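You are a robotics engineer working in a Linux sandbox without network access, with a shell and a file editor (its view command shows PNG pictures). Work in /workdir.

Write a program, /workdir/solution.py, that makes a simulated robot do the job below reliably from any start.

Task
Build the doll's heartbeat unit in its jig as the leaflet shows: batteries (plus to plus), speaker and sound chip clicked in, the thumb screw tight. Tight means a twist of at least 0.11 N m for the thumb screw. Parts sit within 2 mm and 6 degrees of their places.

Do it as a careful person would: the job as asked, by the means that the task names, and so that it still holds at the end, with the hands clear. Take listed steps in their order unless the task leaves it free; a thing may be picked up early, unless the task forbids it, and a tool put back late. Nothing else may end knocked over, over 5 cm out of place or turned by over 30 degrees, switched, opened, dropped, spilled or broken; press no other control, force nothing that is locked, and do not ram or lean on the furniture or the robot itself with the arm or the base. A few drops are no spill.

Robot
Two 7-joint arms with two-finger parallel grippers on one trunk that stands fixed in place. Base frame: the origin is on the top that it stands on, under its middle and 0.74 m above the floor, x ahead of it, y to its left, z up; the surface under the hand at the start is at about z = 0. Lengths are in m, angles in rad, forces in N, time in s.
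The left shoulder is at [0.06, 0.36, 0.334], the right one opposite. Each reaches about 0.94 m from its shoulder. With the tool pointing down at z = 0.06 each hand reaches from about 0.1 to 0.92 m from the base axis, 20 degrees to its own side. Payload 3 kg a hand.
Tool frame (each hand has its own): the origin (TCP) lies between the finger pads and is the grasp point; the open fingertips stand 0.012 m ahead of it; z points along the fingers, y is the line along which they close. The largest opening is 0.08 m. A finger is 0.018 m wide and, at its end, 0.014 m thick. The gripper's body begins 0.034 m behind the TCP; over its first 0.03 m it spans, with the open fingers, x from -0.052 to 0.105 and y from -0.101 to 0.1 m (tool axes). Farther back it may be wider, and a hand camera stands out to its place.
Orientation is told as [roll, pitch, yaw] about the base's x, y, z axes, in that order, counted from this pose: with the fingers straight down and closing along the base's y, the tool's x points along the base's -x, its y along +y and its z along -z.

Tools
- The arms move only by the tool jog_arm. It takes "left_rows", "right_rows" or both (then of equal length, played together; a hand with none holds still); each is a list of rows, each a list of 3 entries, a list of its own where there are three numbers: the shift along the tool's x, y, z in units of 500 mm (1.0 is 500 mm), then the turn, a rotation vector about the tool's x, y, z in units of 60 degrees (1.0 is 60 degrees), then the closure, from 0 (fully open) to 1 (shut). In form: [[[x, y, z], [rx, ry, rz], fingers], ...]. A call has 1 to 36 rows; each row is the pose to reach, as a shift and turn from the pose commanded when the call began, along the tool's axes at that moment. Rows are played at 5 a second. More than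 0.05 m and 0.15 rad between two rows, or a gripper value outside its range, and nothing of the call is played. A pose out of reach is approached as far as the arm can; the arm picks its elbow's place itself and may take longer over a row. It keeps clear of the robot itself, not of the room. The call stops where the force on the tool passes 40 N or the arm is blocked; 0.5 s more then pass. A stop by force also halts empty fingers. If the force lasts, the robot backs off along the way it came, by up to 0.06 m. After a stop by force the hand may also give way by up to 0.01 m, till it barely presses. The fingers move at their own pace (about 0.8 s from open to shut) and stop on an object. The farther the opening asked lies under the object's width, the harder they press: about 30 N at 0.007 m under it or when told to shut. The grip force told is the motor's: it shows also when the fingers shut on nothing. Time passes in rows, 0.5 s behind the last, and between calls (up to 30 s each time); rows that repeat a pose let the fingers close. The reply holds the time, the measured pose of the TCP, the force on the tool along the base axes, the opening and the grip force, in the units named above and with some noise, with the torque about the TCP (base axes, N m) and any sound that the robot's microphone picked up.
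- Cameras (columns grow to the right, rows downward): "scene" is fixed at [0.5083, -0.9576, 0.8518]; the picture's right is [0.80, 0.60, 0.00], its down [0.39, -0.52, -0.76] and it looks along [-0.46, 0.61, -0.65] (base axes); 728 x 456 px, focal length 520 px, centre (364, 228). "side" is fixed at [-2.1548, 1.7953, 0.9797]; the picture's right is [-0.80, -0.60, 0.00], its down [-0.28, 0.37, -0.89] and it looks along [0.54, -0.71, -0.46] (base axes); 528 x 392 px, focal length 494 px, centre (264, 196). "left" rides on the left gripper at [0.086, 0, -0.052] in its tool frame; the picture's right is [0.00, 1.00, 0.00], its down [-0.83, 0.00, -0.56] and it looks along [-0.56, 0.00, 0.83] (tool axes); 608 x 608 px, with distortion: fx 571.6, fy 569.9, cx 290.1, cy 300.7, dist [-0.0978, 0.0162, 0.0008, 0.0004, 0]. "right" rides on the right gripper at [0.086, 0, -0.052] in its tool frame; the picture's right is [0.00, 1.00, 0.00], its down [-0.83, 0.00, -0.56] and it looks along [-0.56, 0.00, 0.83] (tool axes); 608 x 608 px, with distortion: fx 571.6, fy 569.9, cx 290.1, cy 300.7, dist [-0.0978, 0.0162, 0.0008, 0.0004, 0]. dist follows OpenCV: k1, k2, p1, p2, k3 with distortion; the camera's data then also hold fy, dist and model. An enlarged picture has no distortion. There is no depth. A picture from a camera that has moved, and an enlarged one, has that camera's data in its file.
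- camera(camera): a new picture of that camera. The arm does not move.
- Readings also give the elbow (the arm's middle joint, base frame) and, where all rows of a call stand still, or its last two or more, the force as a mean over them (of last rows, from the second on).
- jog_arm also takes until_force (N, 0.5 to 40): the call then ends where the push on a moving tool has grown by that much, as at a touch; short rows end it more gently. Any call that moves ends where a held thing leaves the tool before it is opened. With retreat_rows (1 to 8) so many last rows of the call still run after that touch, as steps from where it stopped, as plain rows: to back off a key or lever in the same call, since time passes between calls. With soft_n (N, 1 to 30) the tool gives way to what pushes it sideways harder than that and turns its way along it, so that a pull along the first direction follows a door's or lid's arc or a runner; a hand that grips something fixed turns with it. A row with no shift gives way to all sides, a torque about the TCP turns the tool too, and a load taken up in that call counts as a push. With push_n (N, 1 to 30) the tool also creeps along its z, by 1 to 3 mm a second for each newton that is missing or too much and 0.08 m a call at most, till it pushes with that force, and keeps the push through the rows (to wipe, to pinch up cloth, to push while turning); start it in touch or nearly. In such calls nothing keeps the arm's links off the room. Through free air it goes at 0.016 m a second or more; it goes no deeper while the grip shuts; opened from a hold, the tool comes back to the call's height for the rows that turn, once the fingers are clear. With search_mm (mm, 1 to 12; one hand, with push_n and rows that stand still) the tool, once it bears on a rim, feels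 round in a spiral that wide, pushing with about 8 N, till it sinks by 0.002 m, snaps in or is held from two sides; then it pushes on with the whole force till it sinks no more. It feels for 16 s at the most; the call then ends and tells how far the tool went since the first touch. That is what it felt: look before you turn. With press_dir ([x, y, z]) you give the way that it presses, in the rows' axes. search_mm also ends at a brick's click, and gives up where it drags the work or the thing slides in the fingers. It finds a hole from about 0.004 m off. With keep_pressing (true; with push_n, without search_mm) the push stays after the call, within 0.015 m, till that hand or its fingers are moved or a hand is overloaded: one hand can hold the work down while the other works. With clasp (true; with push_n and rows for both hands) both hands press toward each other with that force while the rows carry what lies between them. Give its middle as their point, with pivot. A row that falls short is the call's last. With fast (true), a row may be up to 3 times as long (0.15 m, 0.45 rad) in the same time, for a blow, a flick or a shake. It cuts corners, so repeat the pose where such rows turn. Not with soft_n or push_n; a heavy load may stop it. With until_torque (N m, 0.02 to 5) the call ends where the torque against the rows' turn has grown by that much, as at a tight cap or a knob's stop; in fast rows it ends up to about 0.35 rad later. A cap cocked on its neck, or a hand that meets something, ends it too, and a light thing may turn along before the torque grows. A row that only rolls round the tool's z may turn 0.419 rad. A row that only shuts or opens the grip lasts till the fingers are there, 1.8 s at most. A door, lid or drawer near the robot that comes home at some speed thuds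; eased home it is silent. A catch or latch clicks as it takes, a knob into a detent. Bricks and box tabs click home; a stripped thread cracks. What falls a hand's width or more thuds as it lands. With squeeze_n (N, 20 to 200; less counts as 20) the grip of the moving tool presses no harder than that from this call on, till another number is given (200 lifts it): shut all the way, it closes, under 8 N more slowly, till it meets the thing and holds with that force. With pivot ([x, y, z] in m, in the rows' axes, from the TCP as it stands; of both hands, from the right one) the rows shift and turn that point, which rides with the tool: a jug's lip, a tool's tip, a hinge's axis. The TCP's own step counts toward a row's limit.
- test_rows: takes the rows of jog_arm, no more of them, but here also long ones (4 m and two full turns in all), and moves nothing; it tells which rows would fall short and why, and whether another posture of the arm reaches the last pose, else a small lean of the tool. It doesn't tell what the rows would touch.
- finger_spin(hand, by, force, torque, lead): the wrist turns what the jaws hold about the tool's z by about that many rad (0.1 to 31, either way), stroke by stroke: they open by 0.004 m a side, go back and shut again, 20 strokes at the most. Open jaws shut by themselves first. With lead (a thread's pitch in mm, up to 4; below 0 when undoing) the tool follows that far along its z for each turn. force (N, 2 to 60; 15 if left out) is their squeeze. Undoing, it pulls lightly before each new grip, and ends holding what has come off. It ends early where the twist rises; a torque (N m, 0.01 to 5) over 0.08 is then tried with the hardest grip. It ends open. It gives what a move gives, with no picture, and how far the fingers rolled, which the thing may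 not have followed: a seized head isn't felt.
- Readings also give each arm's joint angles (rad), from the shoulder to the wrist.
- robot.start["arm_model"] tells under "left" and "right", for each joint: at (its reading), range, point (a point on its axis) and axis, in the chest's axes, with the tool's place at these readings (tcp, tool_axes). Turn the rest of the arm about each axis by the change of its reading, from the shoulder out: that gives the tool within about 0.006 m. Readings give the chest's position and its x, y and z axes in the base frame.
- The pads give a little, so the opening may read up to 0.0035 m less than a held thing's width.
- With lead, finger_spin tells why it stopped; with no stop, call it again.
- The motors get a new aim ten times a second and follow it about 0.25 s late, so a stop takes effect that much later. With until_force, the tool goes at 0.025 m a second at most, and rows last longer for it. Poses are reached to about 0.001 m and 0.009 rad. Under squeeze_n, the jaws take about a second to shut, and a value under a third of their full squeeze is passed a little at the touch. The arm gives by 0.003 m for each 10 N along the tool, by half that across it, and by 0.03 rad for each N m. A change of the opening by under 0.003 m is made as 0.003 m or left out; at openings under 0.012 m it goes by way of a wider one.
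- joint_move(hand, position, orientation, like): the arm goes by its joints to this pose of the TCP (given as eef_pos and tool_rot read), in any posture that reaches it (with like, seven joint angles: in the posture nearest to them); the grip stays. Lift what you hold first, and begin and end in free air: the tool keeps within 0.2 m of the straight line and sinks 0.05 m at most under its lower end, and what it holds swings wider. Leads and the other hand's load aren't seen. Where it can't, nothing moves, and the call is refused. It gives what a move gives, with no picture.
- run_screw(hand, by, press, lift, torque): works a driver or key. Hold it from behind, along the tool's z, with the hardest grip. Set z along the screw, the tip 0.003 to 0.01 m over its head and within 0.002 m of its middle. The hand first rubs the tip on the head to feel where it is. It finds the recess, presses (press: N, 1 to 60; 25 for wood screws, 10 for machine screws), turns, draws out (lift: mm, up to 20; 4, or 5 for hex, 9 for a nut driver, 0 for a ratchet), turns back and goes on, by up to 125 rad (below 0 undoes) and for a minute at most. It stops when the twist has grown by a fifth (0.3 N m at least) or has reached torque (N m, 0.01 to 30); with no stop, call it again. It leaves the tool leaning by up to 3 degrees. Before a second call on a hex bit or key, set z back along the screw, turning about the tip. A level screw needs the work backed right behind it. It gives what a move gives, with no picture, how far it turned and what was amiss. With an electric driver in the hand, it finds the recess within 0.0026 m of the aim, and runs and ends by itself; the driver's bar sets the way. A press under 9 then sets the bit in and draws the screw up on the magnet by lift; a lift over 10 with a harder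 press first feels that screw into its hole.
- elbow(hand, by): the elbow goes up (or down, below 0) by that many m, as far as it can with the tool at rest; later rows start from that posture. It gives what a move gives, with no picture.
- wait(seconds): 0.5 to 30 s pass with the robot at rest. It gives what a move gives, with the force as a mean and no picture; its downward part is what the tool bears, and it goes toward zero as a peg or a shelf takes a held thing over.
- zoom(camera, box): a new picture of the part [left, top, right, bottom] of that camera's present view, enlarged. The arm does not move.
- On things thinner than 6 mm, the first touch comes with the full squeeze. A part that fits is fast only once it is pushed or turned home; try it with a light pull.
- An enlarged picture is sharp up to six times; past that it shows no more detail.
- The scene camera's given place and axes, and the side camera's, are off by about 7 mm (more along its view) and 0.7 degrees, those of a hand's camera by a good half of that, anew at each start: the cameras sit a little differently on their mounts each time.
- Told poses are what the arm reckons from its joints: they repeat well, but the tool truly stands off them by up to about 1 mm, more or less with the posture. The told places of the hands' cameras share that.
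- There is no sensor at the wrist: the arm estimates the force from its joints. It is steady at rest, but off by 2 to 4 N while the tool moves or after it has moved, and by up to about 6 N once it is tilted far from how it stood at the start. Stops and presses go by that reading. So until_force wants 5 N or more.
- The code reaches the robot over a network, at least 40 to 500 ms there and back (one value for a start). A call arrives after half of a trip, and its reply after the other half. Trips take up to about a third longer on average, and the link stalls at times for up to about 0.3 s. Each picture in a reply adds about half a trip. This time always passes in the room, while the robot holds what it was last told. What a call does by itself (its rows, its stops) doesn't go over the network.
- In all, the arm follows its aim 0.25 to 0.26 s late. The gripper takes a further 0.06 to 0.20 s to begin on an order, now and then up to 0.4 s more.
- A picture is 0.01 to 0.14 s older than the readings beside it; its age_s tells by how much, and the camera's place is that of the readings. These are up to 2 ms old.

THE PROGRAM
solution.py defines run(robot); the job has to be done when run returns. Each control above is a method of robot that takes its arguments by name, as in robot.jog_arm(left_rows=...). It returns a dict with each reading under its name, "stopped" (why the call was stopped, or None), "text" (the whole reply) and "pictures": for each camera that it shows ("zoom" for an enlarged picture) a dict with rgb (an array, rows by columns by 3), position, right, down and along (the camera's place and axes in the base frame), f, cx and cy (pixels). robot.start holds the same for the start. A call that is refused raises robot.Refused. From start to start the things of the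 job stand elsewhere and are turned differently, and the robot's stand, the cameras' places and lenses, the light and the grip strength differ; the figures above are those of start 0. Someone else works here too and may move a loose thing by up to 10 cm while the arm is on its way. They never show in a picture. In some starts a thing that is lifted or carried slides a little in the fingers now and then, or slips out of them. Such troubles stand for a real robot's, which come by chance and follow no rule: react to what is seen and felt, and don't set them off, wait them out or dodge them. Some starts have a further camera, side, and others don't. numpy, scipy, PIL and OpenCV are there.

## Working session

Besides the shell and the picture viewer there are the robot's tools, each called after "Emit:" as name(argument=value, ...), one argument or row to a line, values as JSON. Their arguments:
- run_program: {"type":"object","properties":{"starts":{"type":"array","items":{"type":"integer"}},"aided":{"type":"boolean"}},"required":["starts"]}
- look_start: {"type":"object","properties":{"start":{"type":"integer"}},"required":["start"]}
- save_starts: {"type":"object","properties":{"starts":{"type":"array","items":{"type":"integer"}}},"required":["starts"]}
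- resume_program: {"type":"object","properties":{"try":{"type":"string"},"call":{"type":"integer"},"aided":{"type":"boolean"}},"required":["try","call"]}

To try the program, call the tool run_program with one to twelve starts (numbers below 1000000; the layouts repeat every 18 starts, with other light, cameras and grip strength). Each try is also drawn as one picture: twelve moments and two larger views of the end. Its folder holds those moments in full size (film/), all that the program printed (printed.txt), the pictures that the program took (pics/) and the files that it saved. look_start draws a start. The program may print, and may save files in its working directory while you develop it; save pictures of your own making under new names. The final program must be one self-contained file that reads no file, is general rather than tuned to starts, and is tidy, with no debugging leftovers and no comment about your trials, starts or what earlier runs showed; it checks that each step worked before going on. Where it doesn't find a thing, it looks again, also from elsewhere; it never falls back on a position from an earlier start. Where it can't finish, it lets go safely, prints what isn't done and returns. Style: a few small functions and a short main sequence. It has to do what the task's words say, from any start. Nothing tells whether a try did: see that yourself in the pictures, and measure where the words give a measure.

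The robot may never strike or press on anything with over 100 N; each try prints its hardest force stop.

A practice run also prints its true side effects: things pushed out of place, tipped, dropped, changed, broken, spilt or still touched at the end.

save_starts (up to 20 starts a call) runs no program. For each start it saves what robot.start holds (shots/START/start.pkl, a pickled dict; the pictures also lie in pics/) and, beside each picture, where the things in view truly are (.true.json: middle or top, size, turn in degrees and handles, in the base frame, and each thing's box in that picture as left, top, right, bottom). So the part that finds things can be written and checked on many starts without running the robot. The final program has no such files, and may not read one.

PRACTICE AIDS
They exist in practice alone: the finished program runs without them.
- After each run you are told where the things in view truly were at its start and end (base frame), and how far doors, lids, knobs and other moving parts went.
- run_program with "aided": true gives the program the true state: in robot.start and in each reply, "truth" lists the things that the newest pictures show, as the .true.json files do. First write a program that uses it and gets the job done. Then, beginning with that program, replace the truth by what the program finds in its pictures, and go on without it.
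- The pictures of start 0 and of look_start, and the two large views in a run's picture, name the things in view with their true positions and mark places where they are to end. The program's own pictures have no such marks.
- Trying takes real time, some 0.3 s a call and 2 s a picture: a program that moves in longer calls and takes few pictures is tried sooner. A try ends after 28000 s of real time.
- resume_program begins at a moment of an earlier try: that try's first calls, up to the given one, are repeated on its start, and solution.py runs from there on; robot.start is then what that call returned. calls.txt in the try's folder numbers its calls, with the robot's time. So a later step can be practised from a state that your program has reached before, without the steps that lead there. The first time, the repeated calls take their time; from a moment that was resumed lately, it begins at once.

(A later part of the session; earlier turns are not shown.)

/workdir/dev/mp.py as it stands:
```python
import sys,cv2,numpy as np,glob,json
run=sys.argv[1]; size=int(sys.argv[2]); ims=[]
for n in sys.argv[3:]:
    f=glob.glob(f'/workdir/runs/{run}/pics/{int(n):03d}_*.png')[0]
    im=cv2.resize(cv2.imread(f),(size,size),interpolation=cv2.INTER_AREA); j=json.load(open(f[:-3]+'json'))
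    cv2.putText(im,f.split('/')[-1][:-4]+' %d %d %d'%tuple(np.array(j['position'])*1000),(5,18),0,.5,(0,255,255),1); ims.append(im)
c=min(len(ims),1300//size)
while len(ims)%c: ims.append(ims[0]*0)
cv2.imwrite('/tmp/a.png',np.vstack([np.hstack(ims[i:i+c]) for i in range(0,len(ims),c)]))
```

View /tmp/a226.png

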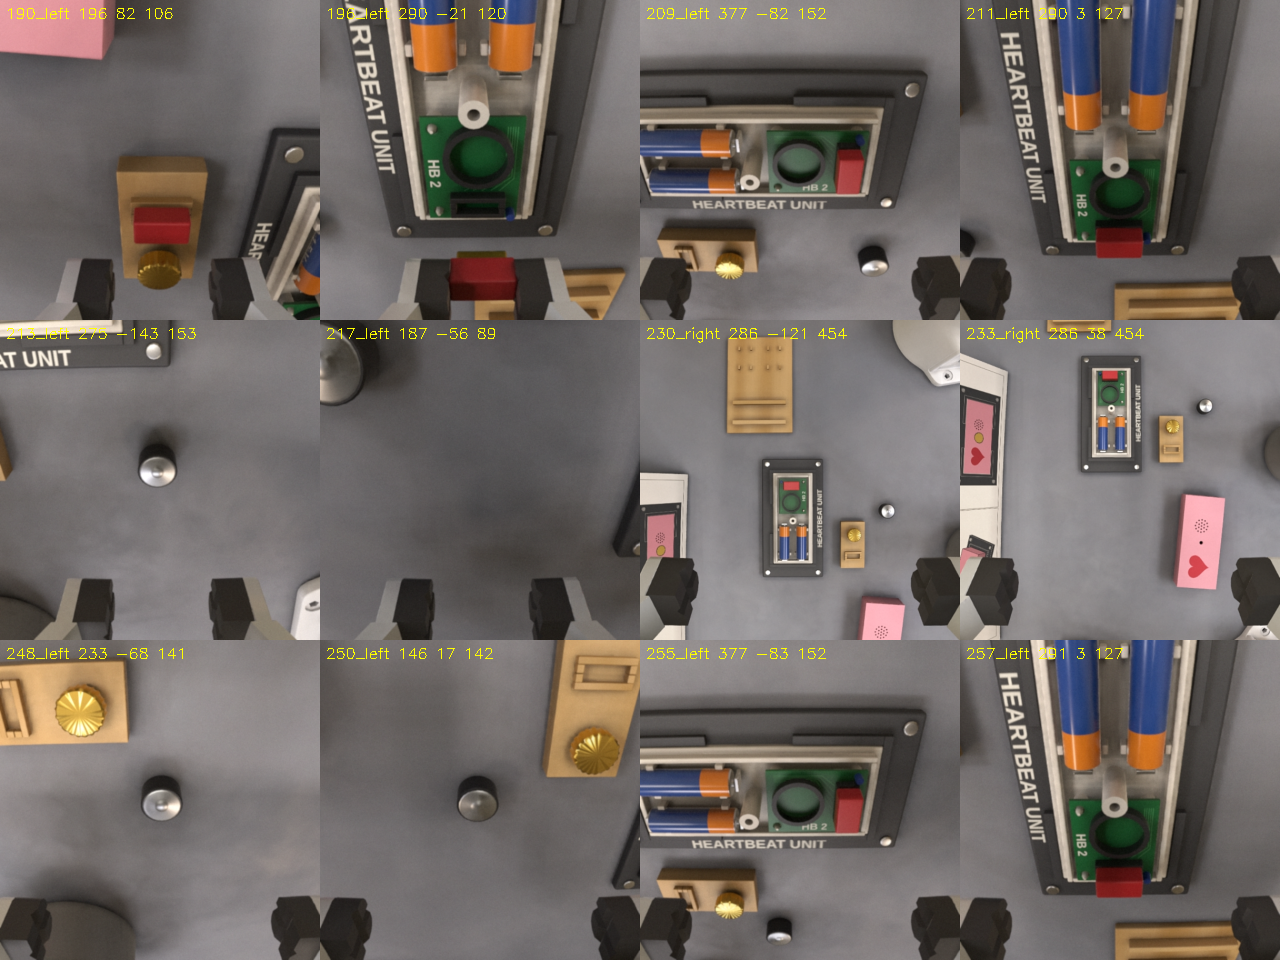

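View /tmp/a231.png

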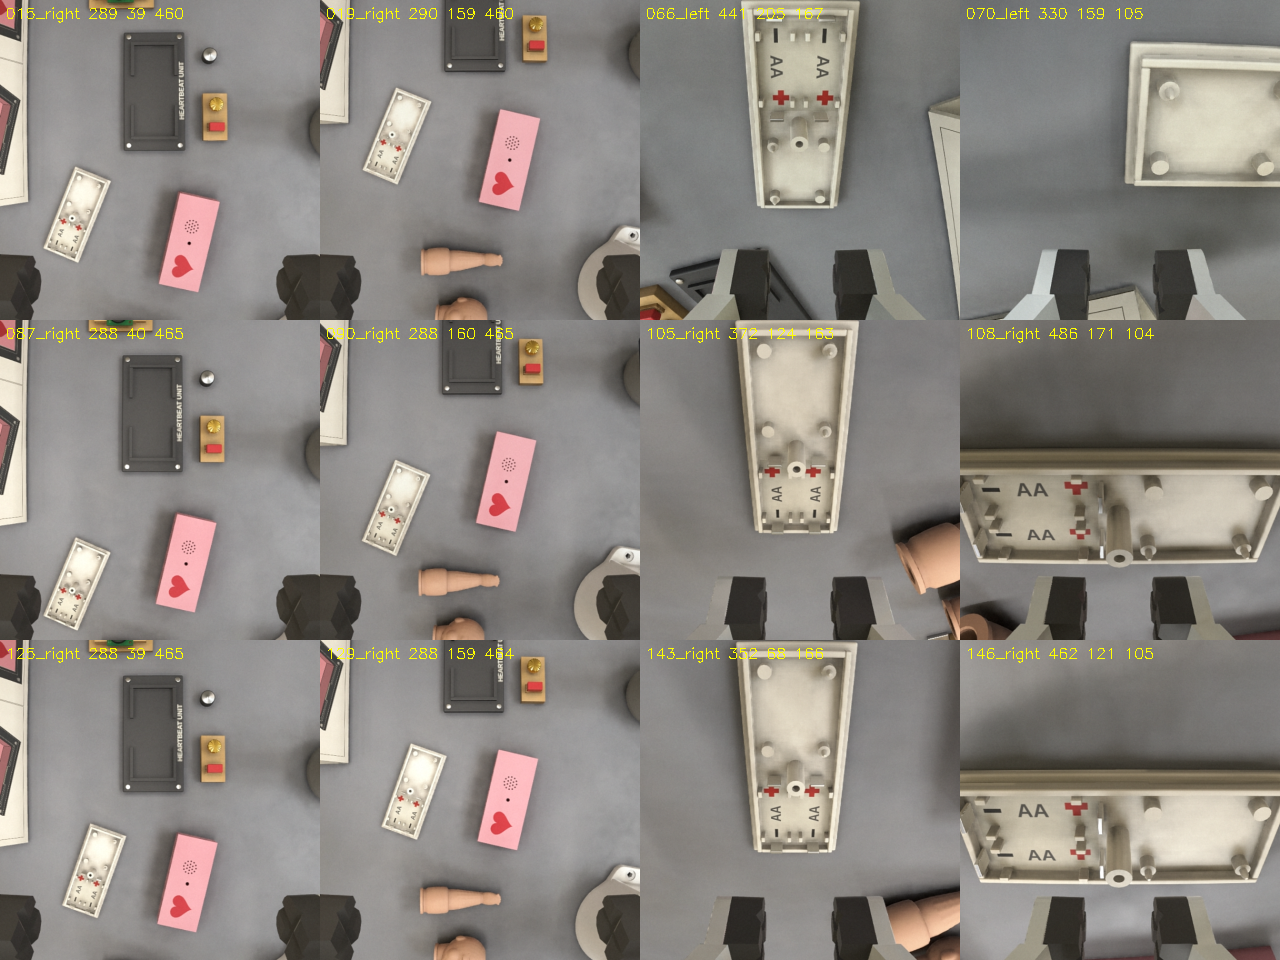

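View /tmp/a232.png

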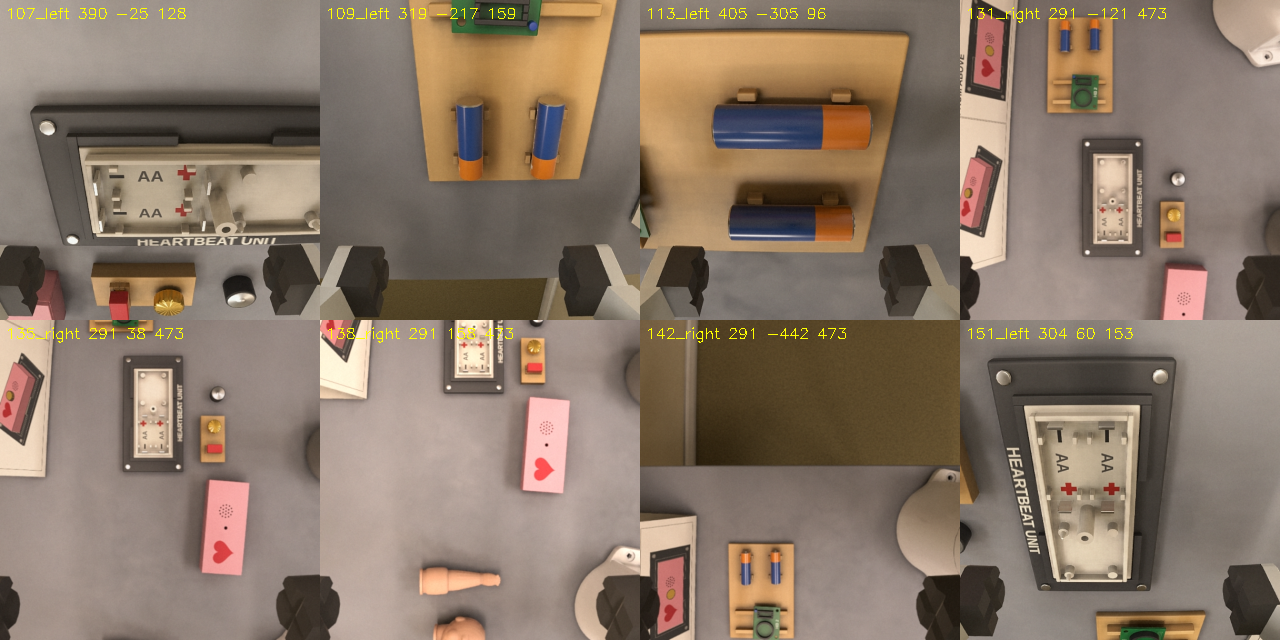

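```bash
cd /workdir && python dev/mp.py 055_start233 320 15 66 70 88 && cp /tmp/a.png /tmp/b1.png && python dev/mp.py 055_start235 320 15 66 70 88 && cp /tmp/a.png /tmp/b2.png && python dev/mp.py 055_start243 320 130 136 160 169 && cp /tmp/a.png /tmp/b3.png && python - <<'E'
import cv2,numpy as np
cv2.imwrite('/tmp/b.png',np.vstack([cv2.imread(f'/tmp/b{i}.png') for i in (1,2,3)]))
E
python dev/mp.py 055_start229 430 241 && cp /tmp/a.png /tmp/c1.png; python dev/mp.py 055_start230 430 241 && cp /tmp/a.png /tmp/c2.png; python dev/mp.py 055_start234 430 231 && cp /tmp/a.png /tmp/c3.png; python dev/mp.py 055_start243 430 256 && cp /tmp/a.png /tmp/c4.png
python dev/mp.py 055_start229 430 243 && cp /tmp/a.png /tmp/c5.png; python dev/mp.py 055_start230 430 243 && cp /tmp/a.png /tmp/c6.png; python dev/mp.py 055_start234 430 233 && cp /tmp/a.png /tmp/c7.png; python dev/mp.py 055_start243 430 259 && cp /tmp/a.png /tmp/c8.png
python - <<'E'
import cv2,numpy as np
r=lambda i: cv2.imread(f'/tmp/c{i}.png')
cv2.imwrite('/tmp/c.png',np.vstack([np.hstack([r(i) for i in (1,2,3,4)]),np.hstack([r(i) for i in (5,6,7,8)])]))
E
echo 231; sed -n 88,104p runs/055_start231/calls.txt; echo 232; sed -n 88,103p runs/055_start232/calls.txt
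```

```text
231
88 195.5 s jog_arm
89 198.1 s jog_arm
90 199.1 s jog_arm
91 200.2 s jog_arm
92 201.4 s jog_arm
93 205.0 s jog_arm
94 206.4 s joint_move
95 208.3 s jog_arm
96 210.6 s joint_move
97 210.8 s camera
98 212.2 s elbow
99 215.4 s joint_move
100 215.7 s camera
101 216.9 s elbow
102 219.0 s joint_move
103 219.2 s camera
104 222.9 s joint_move
232
88 218.5 s camera
89 220.4 s jog_arm
90 222.7 s jog_arm
91 224.6 s jog_arm
92 226.3 s jog_arm
93 227.4 s jog_arm
94 228.7 s jog_arm
95 230.1 s jog_arm
96 234.2 s jog_arm
97 235.4 s elbow
98 238.5 s joint_move
99 242.7 s joint_move
100 246.2 s joint_move
101 248.8 s joint_move
102 250.4 s jog_arm
103 252.7 s joint_move
```

View /tmp/b.png

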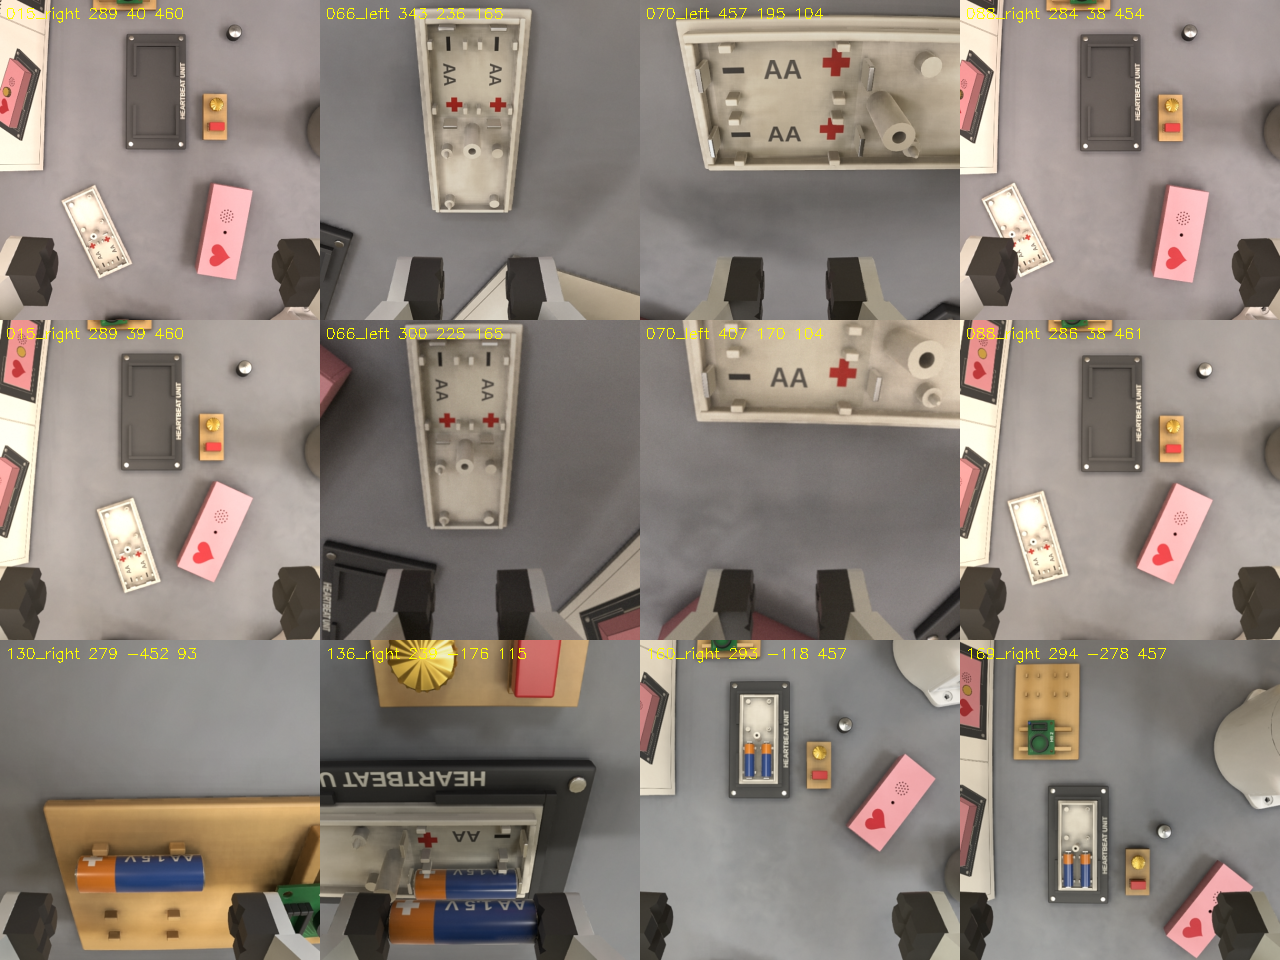

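View /tmp/c.png

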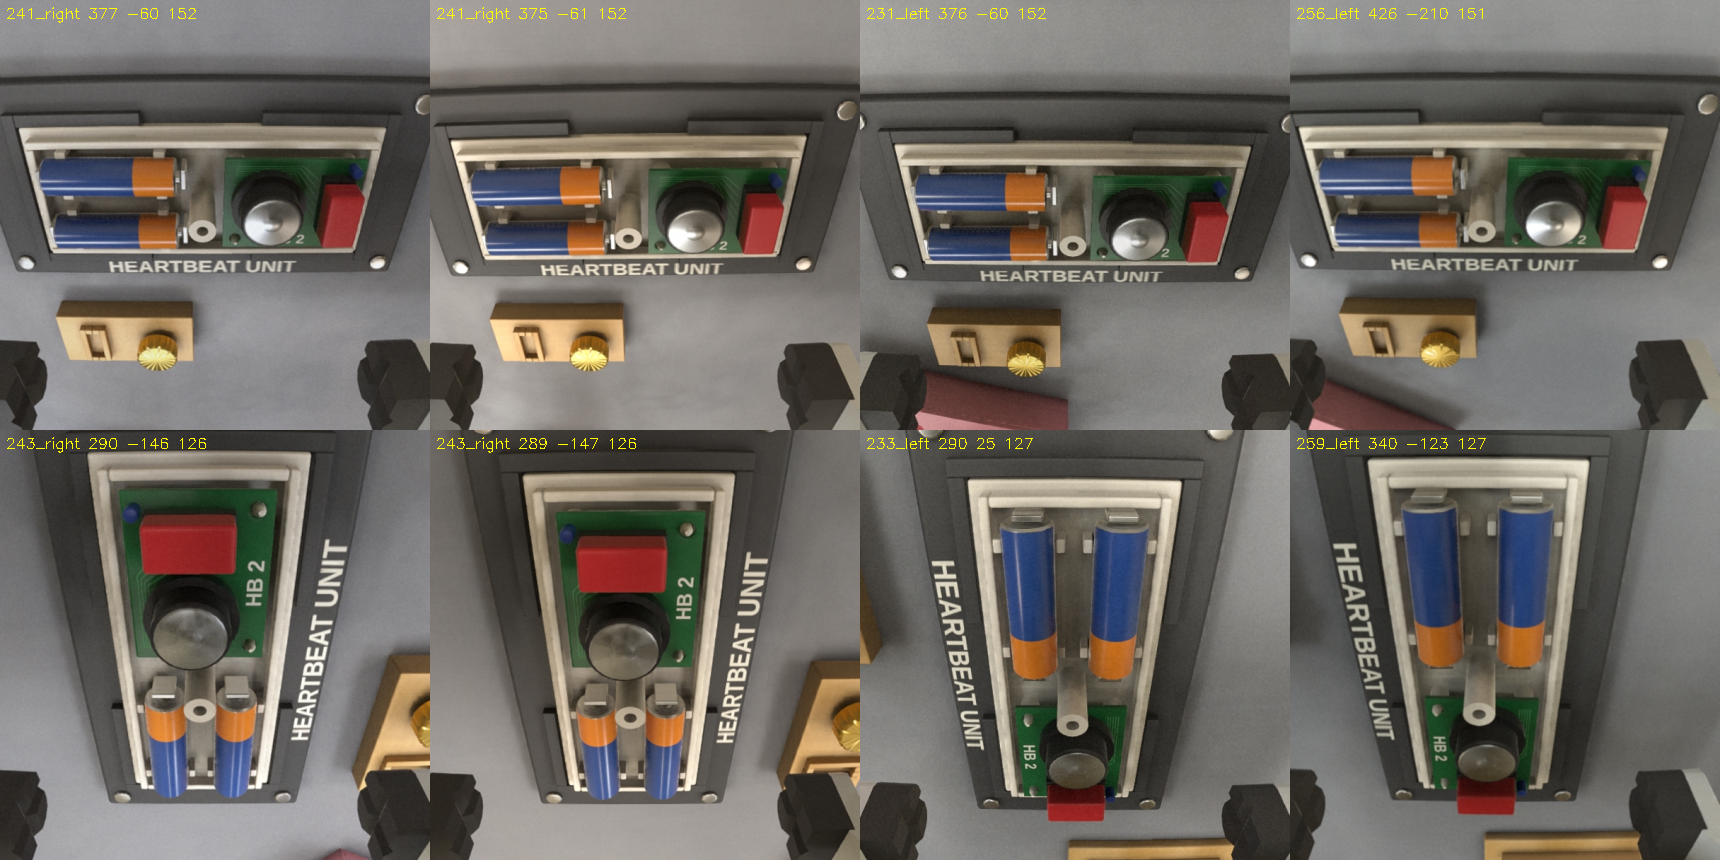

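```bash
cd /workdir && cmp solution.py dev/final_v3.py && cat > solution.py <<'E'
def run(robot):
    s = robot.start
    print(s.get('stopped'), s['left_grip_width'], s['right_grip_width'], s['left_eef_pos'], s['right_eef_pos'])
    print([line for line in s.get('text', '').splitlines() if 'heard' in line or 'stop' in line])
E
```

```text
(no output)
```

Emit:
resume_program(
  try="055_start231",
  call=89,
)

```text
start 231: the program ran to its end; ended at 198 s after 0 calls; force stops 0; side effects: none; picture: runs/056_start231/film.png
truly, at the start (base frame, m): heartbeat case middle [0.409, 0.127, 0.014], turned -112.0 degrees; circuit board middle [0.34, -0.22, 0.018], turned -90.0 degrees; heartbeat lid middle [0.241, 0.164, 0.014], turned -103.0 degrees; battery middle [0.318, -0.305, 0.013], turned -90.0 degrees; battery middle [0.362, -0.305, 0.013], turned -90.0 degrees; speaker middle [0.207, -0.113, 0.007], turned -60.0 degrees; leaflet middle [0.582, -0.102, 0.133], turned -89.0 degrees; hollow doll leg middle [0.309, 0.312, 0.016], turned -90.0 degrees
truly, at the end (base frame, m): heartbeat case middle [0.382, 0.151, 0.014], turned -110.0 degrees; circuit board middle [0.34, -0.22, 0.018], turned -90.0 degrees; heartbeat lid middle [0.241, 0.164, 0.014], turned -103.0 degrees; speaker middle [0.207, -0.113, 0.007], turned -60.0 degrees; hollow doll leg middle [0.309, 0.312, 0.016], turned -90.0 degrees; hollow doll head middle [0.31, 0.395, 0.031], turned -90.0 degrees; leaflet middle [0.582, -0.102, 0.133], turned -89.0 degrees; yellow weight middle [0.228, 0.54, 0.016], turned -90.0 degrees
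stopped in row 10 (right hand): the held thing left the tool; the commanded pose is now the measured one 0.0314 0.0 [0.0795, 0.8599, 0.37] [0.372, 0.1271, 0.0785]
['stopped in row 10 (right hand): the held thing left the tool; the commanded pose is now the measured one']
```

Emit:
resume_program(
  try="055_start232",
  call=92,
)

```text
start 232: the program ran to its end; ended at 227 s after 0 calls; force stops 0; side effects: none; picture: runs/057_start232/film.png
truly, at the start (base frame, m): heartbeat case middle [0.345, 0.144, 0.014], turned -82.0 degrees; circuit board middle [0.332, -0.22, 0.018], turned -93.0 degrees; heartbeat lid middle [0.184, 0.112, 0.014], turned -95.0 degrees; battery middle [0.318, -0.305, 0.013], turned -90.0 degrees; battery middle [0.362, -0.305, 0.013], turned -90.0 degrees; speaker middle [0.192, -0.089, 0.007], turned -82.0 degrees; sound chip middle [0.2, -0.004, 0.019], turned -90.0 degrees; thumb screw middle [0.2, -0.037, 0.015], turned -90.0 degrees; leaflet middle [0.543, -0.176, 0.133], turned -92.0 degrees; hollow doll leg middle [0.309, 0.312, 0.016], turned -90.0 degrees; hollow doll head middle [0.31, 0.395, 0.031], turned -90.0 degrees
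truly, at the end (base frame, m): heartbeat case middle [0.29, -0.06, 0.022], turned -90.0 degrees; circuit board middle [0.332, -0.22, 0.018], turned -93.0 degrees; heartbeat lid middle [0.184, 0.112, 0.014], turned -95.0 degrees; battery middle [0.317, -0.307, 0.013], turned -89.0 degrees; battery middle [0.362, -0.305, 0.013], turned -90.0 degrees; speaker middle [0.192, -0.089, 0.007], turned -82.0 degrees; sound chip middle [0.2, -0.004, 0.019], turned -90.0 degrees; thumb screw middle [0.2, -0.037, 0.015], turned -90.0 degrees; leaflet middle [0.543, -0.176, 0.133], turned -92.0 degrees
stopped in row 4 (left hand): the held thing left the tool; the commanded pose is now the measured one 0.0 0.0441 [0.3195, -0.2935, 0.0631] [0.0797, -0.86, 0.3695]
['stopped in row 4 (left hand): the held thing left the tool; the commanded pose is now the measured one']
```

```bash
cd /workdir && cp dev/final_v3.py solution.py && cmp solution.py runs/055_start226/solution.py && echo restored; for d in $(ls -d runs/056* runs/057* 2>/dev/null); do echo $d; cat $d/printed.txt; done
```

```text
restored
runs/056_start231
stopped in row 10 (right hand): the held thing left the tool; the commanded pose is now the measured one 0.0314 0.0 [0.0795, 0.8599, 0.37] [0.372, 0.1271, 0.0785]
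['stopped in row 10 (right hand): the held thing left the tool; the commanded pose is now the measured one']
runs/057_start232
stopped in row 4 (left hand): the held thing left the tool; the commanded pose is now the measured one 0.0 0.0441 [0.3195, -0.2935, 0.0631] [0.0797, -0.86, 0.3695]
['stopped in row 4 (left hand): the held thing left the tool; the commanded pose is now the measured one']
```

```bash
cd /workdir; ls dev | head -80
```

```text
cal3.pkl
ex1.py
ex10.py
ex11.py
ex2.py
ex3.py
ex4.py
ex5.py
ex6.py
ex7.py
ex8.py
ex9.py
final_v1.py
final_v2.py
final_v3.py
fitlib.py
g1.py
g10.py
g2.py
g3.py
g4.py
g5.py
g6.py
g7.py
g8.py
g9.py
k2.py
kin.py
lib0.py
lib1.py
lib2.py
models.py
mont.py
moved.py
mp.py
o
pl.pkl
pr.pkl
r
s
x1.pkl
```

View /workdir/runs/055_start231/film.png

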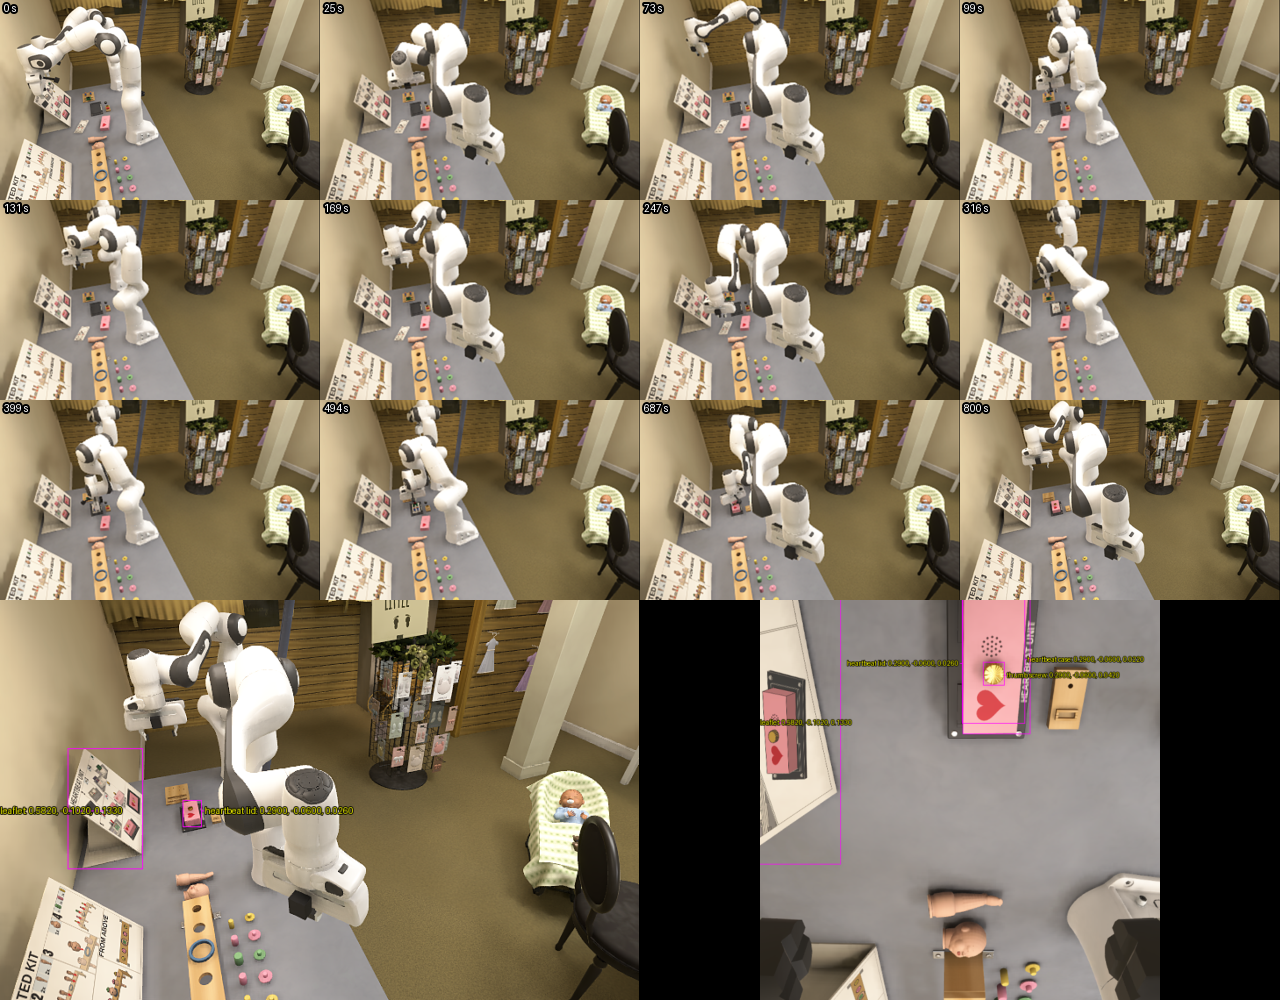

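```bash
cd /workdir; ls runs | head -8; for r in $(ls runs | head -4); do echo $r; ls runs/$r/pics | grep png | tr '\n' ' '; echo; done; find runs -name "*zoom*.png" | head -20
```

```text
002_start3
003_start3
004_start3
005_start3
006_start3
007_start3
008_start3
009_start3
002_start3
000_left.png 000_right.png 000_scene.png 000_side.png 001_zoom.png 002_zoom.png 003_zoom.png 004_zoom.png 005_zoom.png 006_zoom.png 
003_start3
000_left.png 000_right.png 000_scene.png 000_side.png 
004_start3
000_left.png 000_right.png 000_scene.png 000_side.png 009_right.png 011_right.png 013_right.png 016_right.png 018_right.png 021_right.png 022_zoom.png 023_zoom.png 025_right.png 028_right.png 030_right.png 033_right.png 043_left.png 045_left.png 047_left.png 048_zoom.png 051_left.png 053_left.png 056_left.png 058_left.png 061_left.png 062_zoom.png 064_left.png 065_zoom.png 068_left.png 070_left.png 
005_start3
000_left.png 000_right.png 000_scene.png 000_side.png 007_right.png 010_right.png 012_right.png 014_right.png 017_right.png 019_right.png 022_right.png 026_right.png 028_right.png 030_right.png 033_right.png 035_right.png 039_right.png 041_right.png 043_right.png 044_zoom.png 047_right.png 048_zoom.png 050_right.png 054_right.png 056_right.png 059_right.png 066_left.png 068_left.png 070_left.png 073_left.png 075_left.png 078_left.png 080_left.png 084_left.png 086_left.png 089_left.png 091_left.png 093_left.png 097_left.png 099_left.png 102_left.png 103_zoom.png 105_left.png 106_zoom.png 108_left.png 116_right.png 117_zoom.png 119_zoom.png 122_right.png 124_zoom.png 
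runs/004_start3/pics/023_zoom.png
runs/004_start3/pics/022_zoom.png
runs/004_start3/pics/062_zoom.png
runs/004_start3/pics/065_zoom.png
runs/004_start3/pics/048_zoom.png
runs/013_start39/pics/040_zoom.png
runs/012_start3/pics/177_zoom.png
runs/005_start3/pics/106_zoom.png
runs/005_start3/pics/103_zoom.png
runs/005_start3/pics/044_zoom.png
runs/005_start3/pics/048_zoom.png
runs/005_start3/pics/117_zoom.png
runs/005_start3/pics/119_zoom.png
runs/005_start3/pics/124_zoom.png
runs/025_start13/pics/103_zoom.png
runs/025_start13/pics/071_zoom.png
runs/025_start13/pics/073_zoom.png
runs/025_start13/pics/107_zoom.png
runs/025_start13/pics/102_zoom.png
runs/025_start13/pics/068_zoom.png
```

```bash
cd /workdir && python - <<'E'
import cv2,numpy as np,glob
ims=[]
for f in sorted(glob.glob('runs/002_start3/pics/*zoom.png')):
    im=cv2.imread(f); print(f,im.shape)
    s=min(640/im.shape[1],480/im.shape[0]); im=cv2.resize(im,None,fx=s,fy=s,interpolation=cv2.INTER_AREA)
    c=np.zeros((480,640,3),np.uint8); c[:im.shape[0],:im.shape[1]]=im; ims.append(c)
cv2.imwrite('/tmp/a.png',np.vstack([np.hstack(ims[:3]),np.hstack(ims[3:6])]))
E
```

```text
runs/002_start3/pics/001_zoom.png (456, 728, 3)
runs/002_start3/pics/002_zoom.png (456, 728, 3)
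runs/002_start3/pics/003_zoom.png (456, 728, 3)
runs/002_start3/pics/004_zoom.png (456, 728, 3)
runs/002_start3/pics/005_zoom.png (456, 728, 3)
runs/002_start3/pics/006_zoom.png (456, 728, 3)
```

View /tmp/a.png

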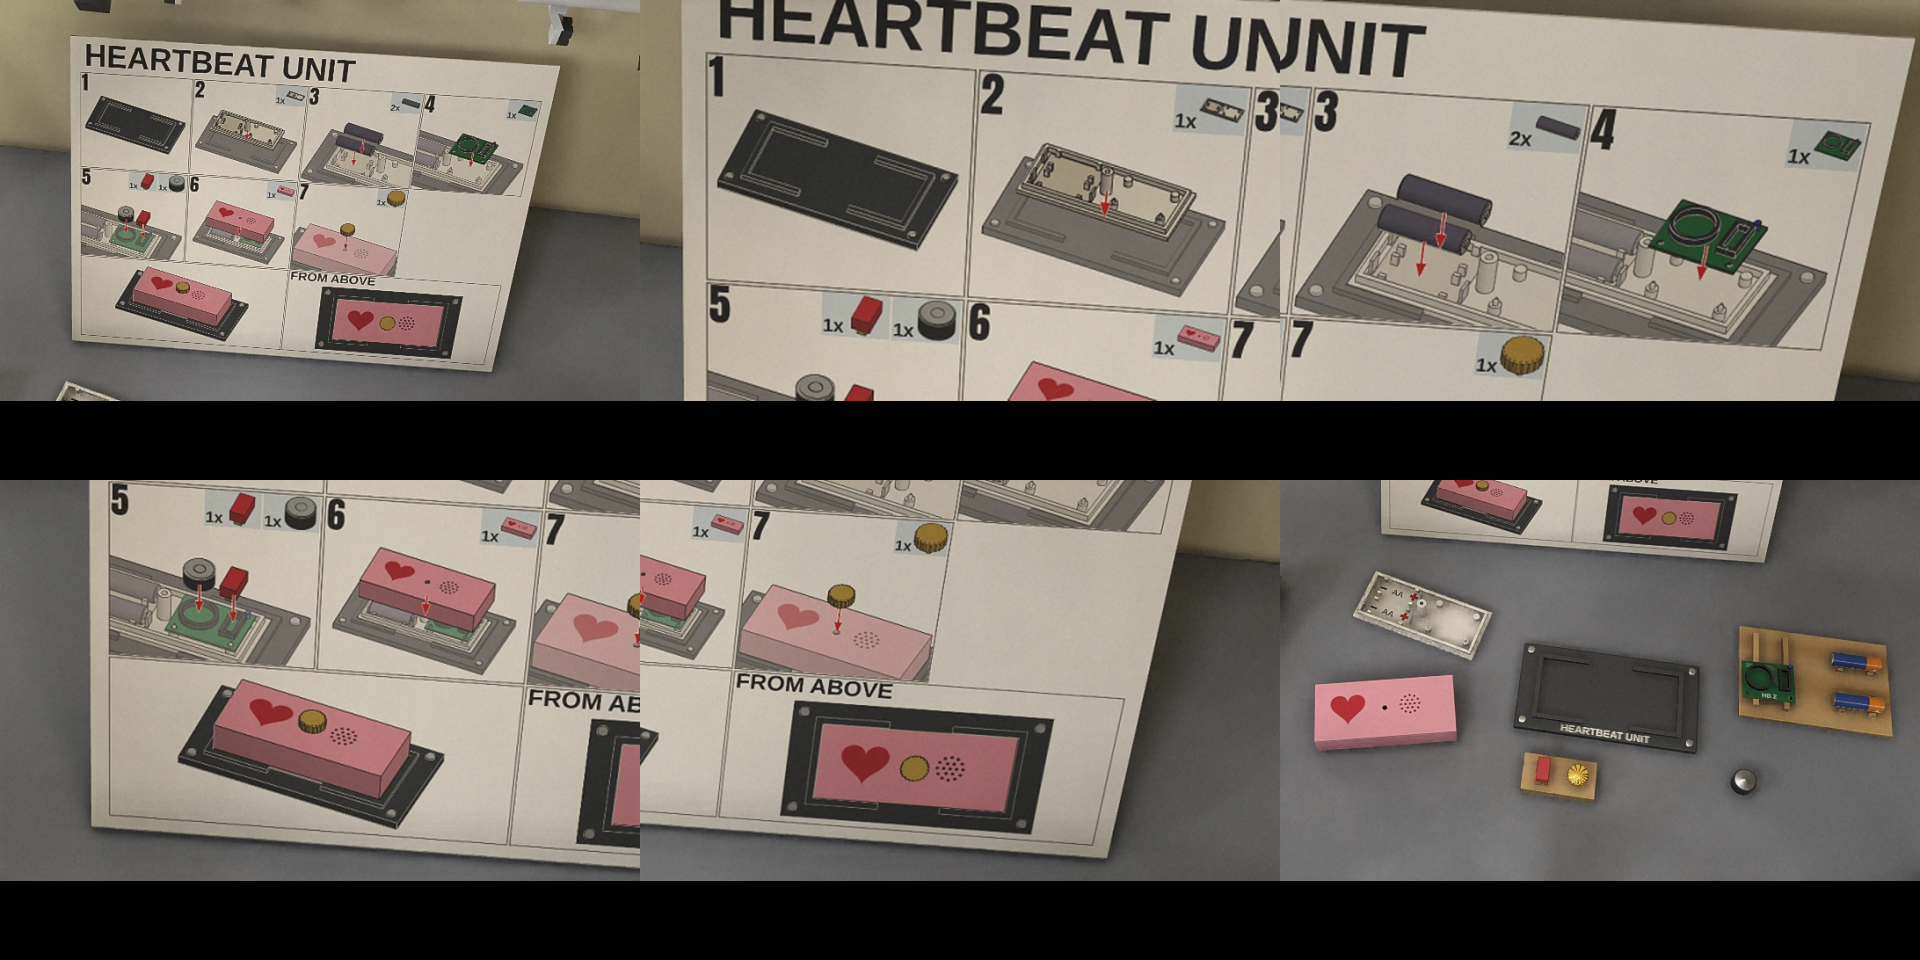

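```bash
cd /workdir && cmp solution.py runs/055_start243/solution.py && echo "solution.py is the tested file" && grep -n "open(\|np.load\|imread\|imwrite\|truth" solution.py | wc -l
```

```text
solution.py is the tested file
0
```

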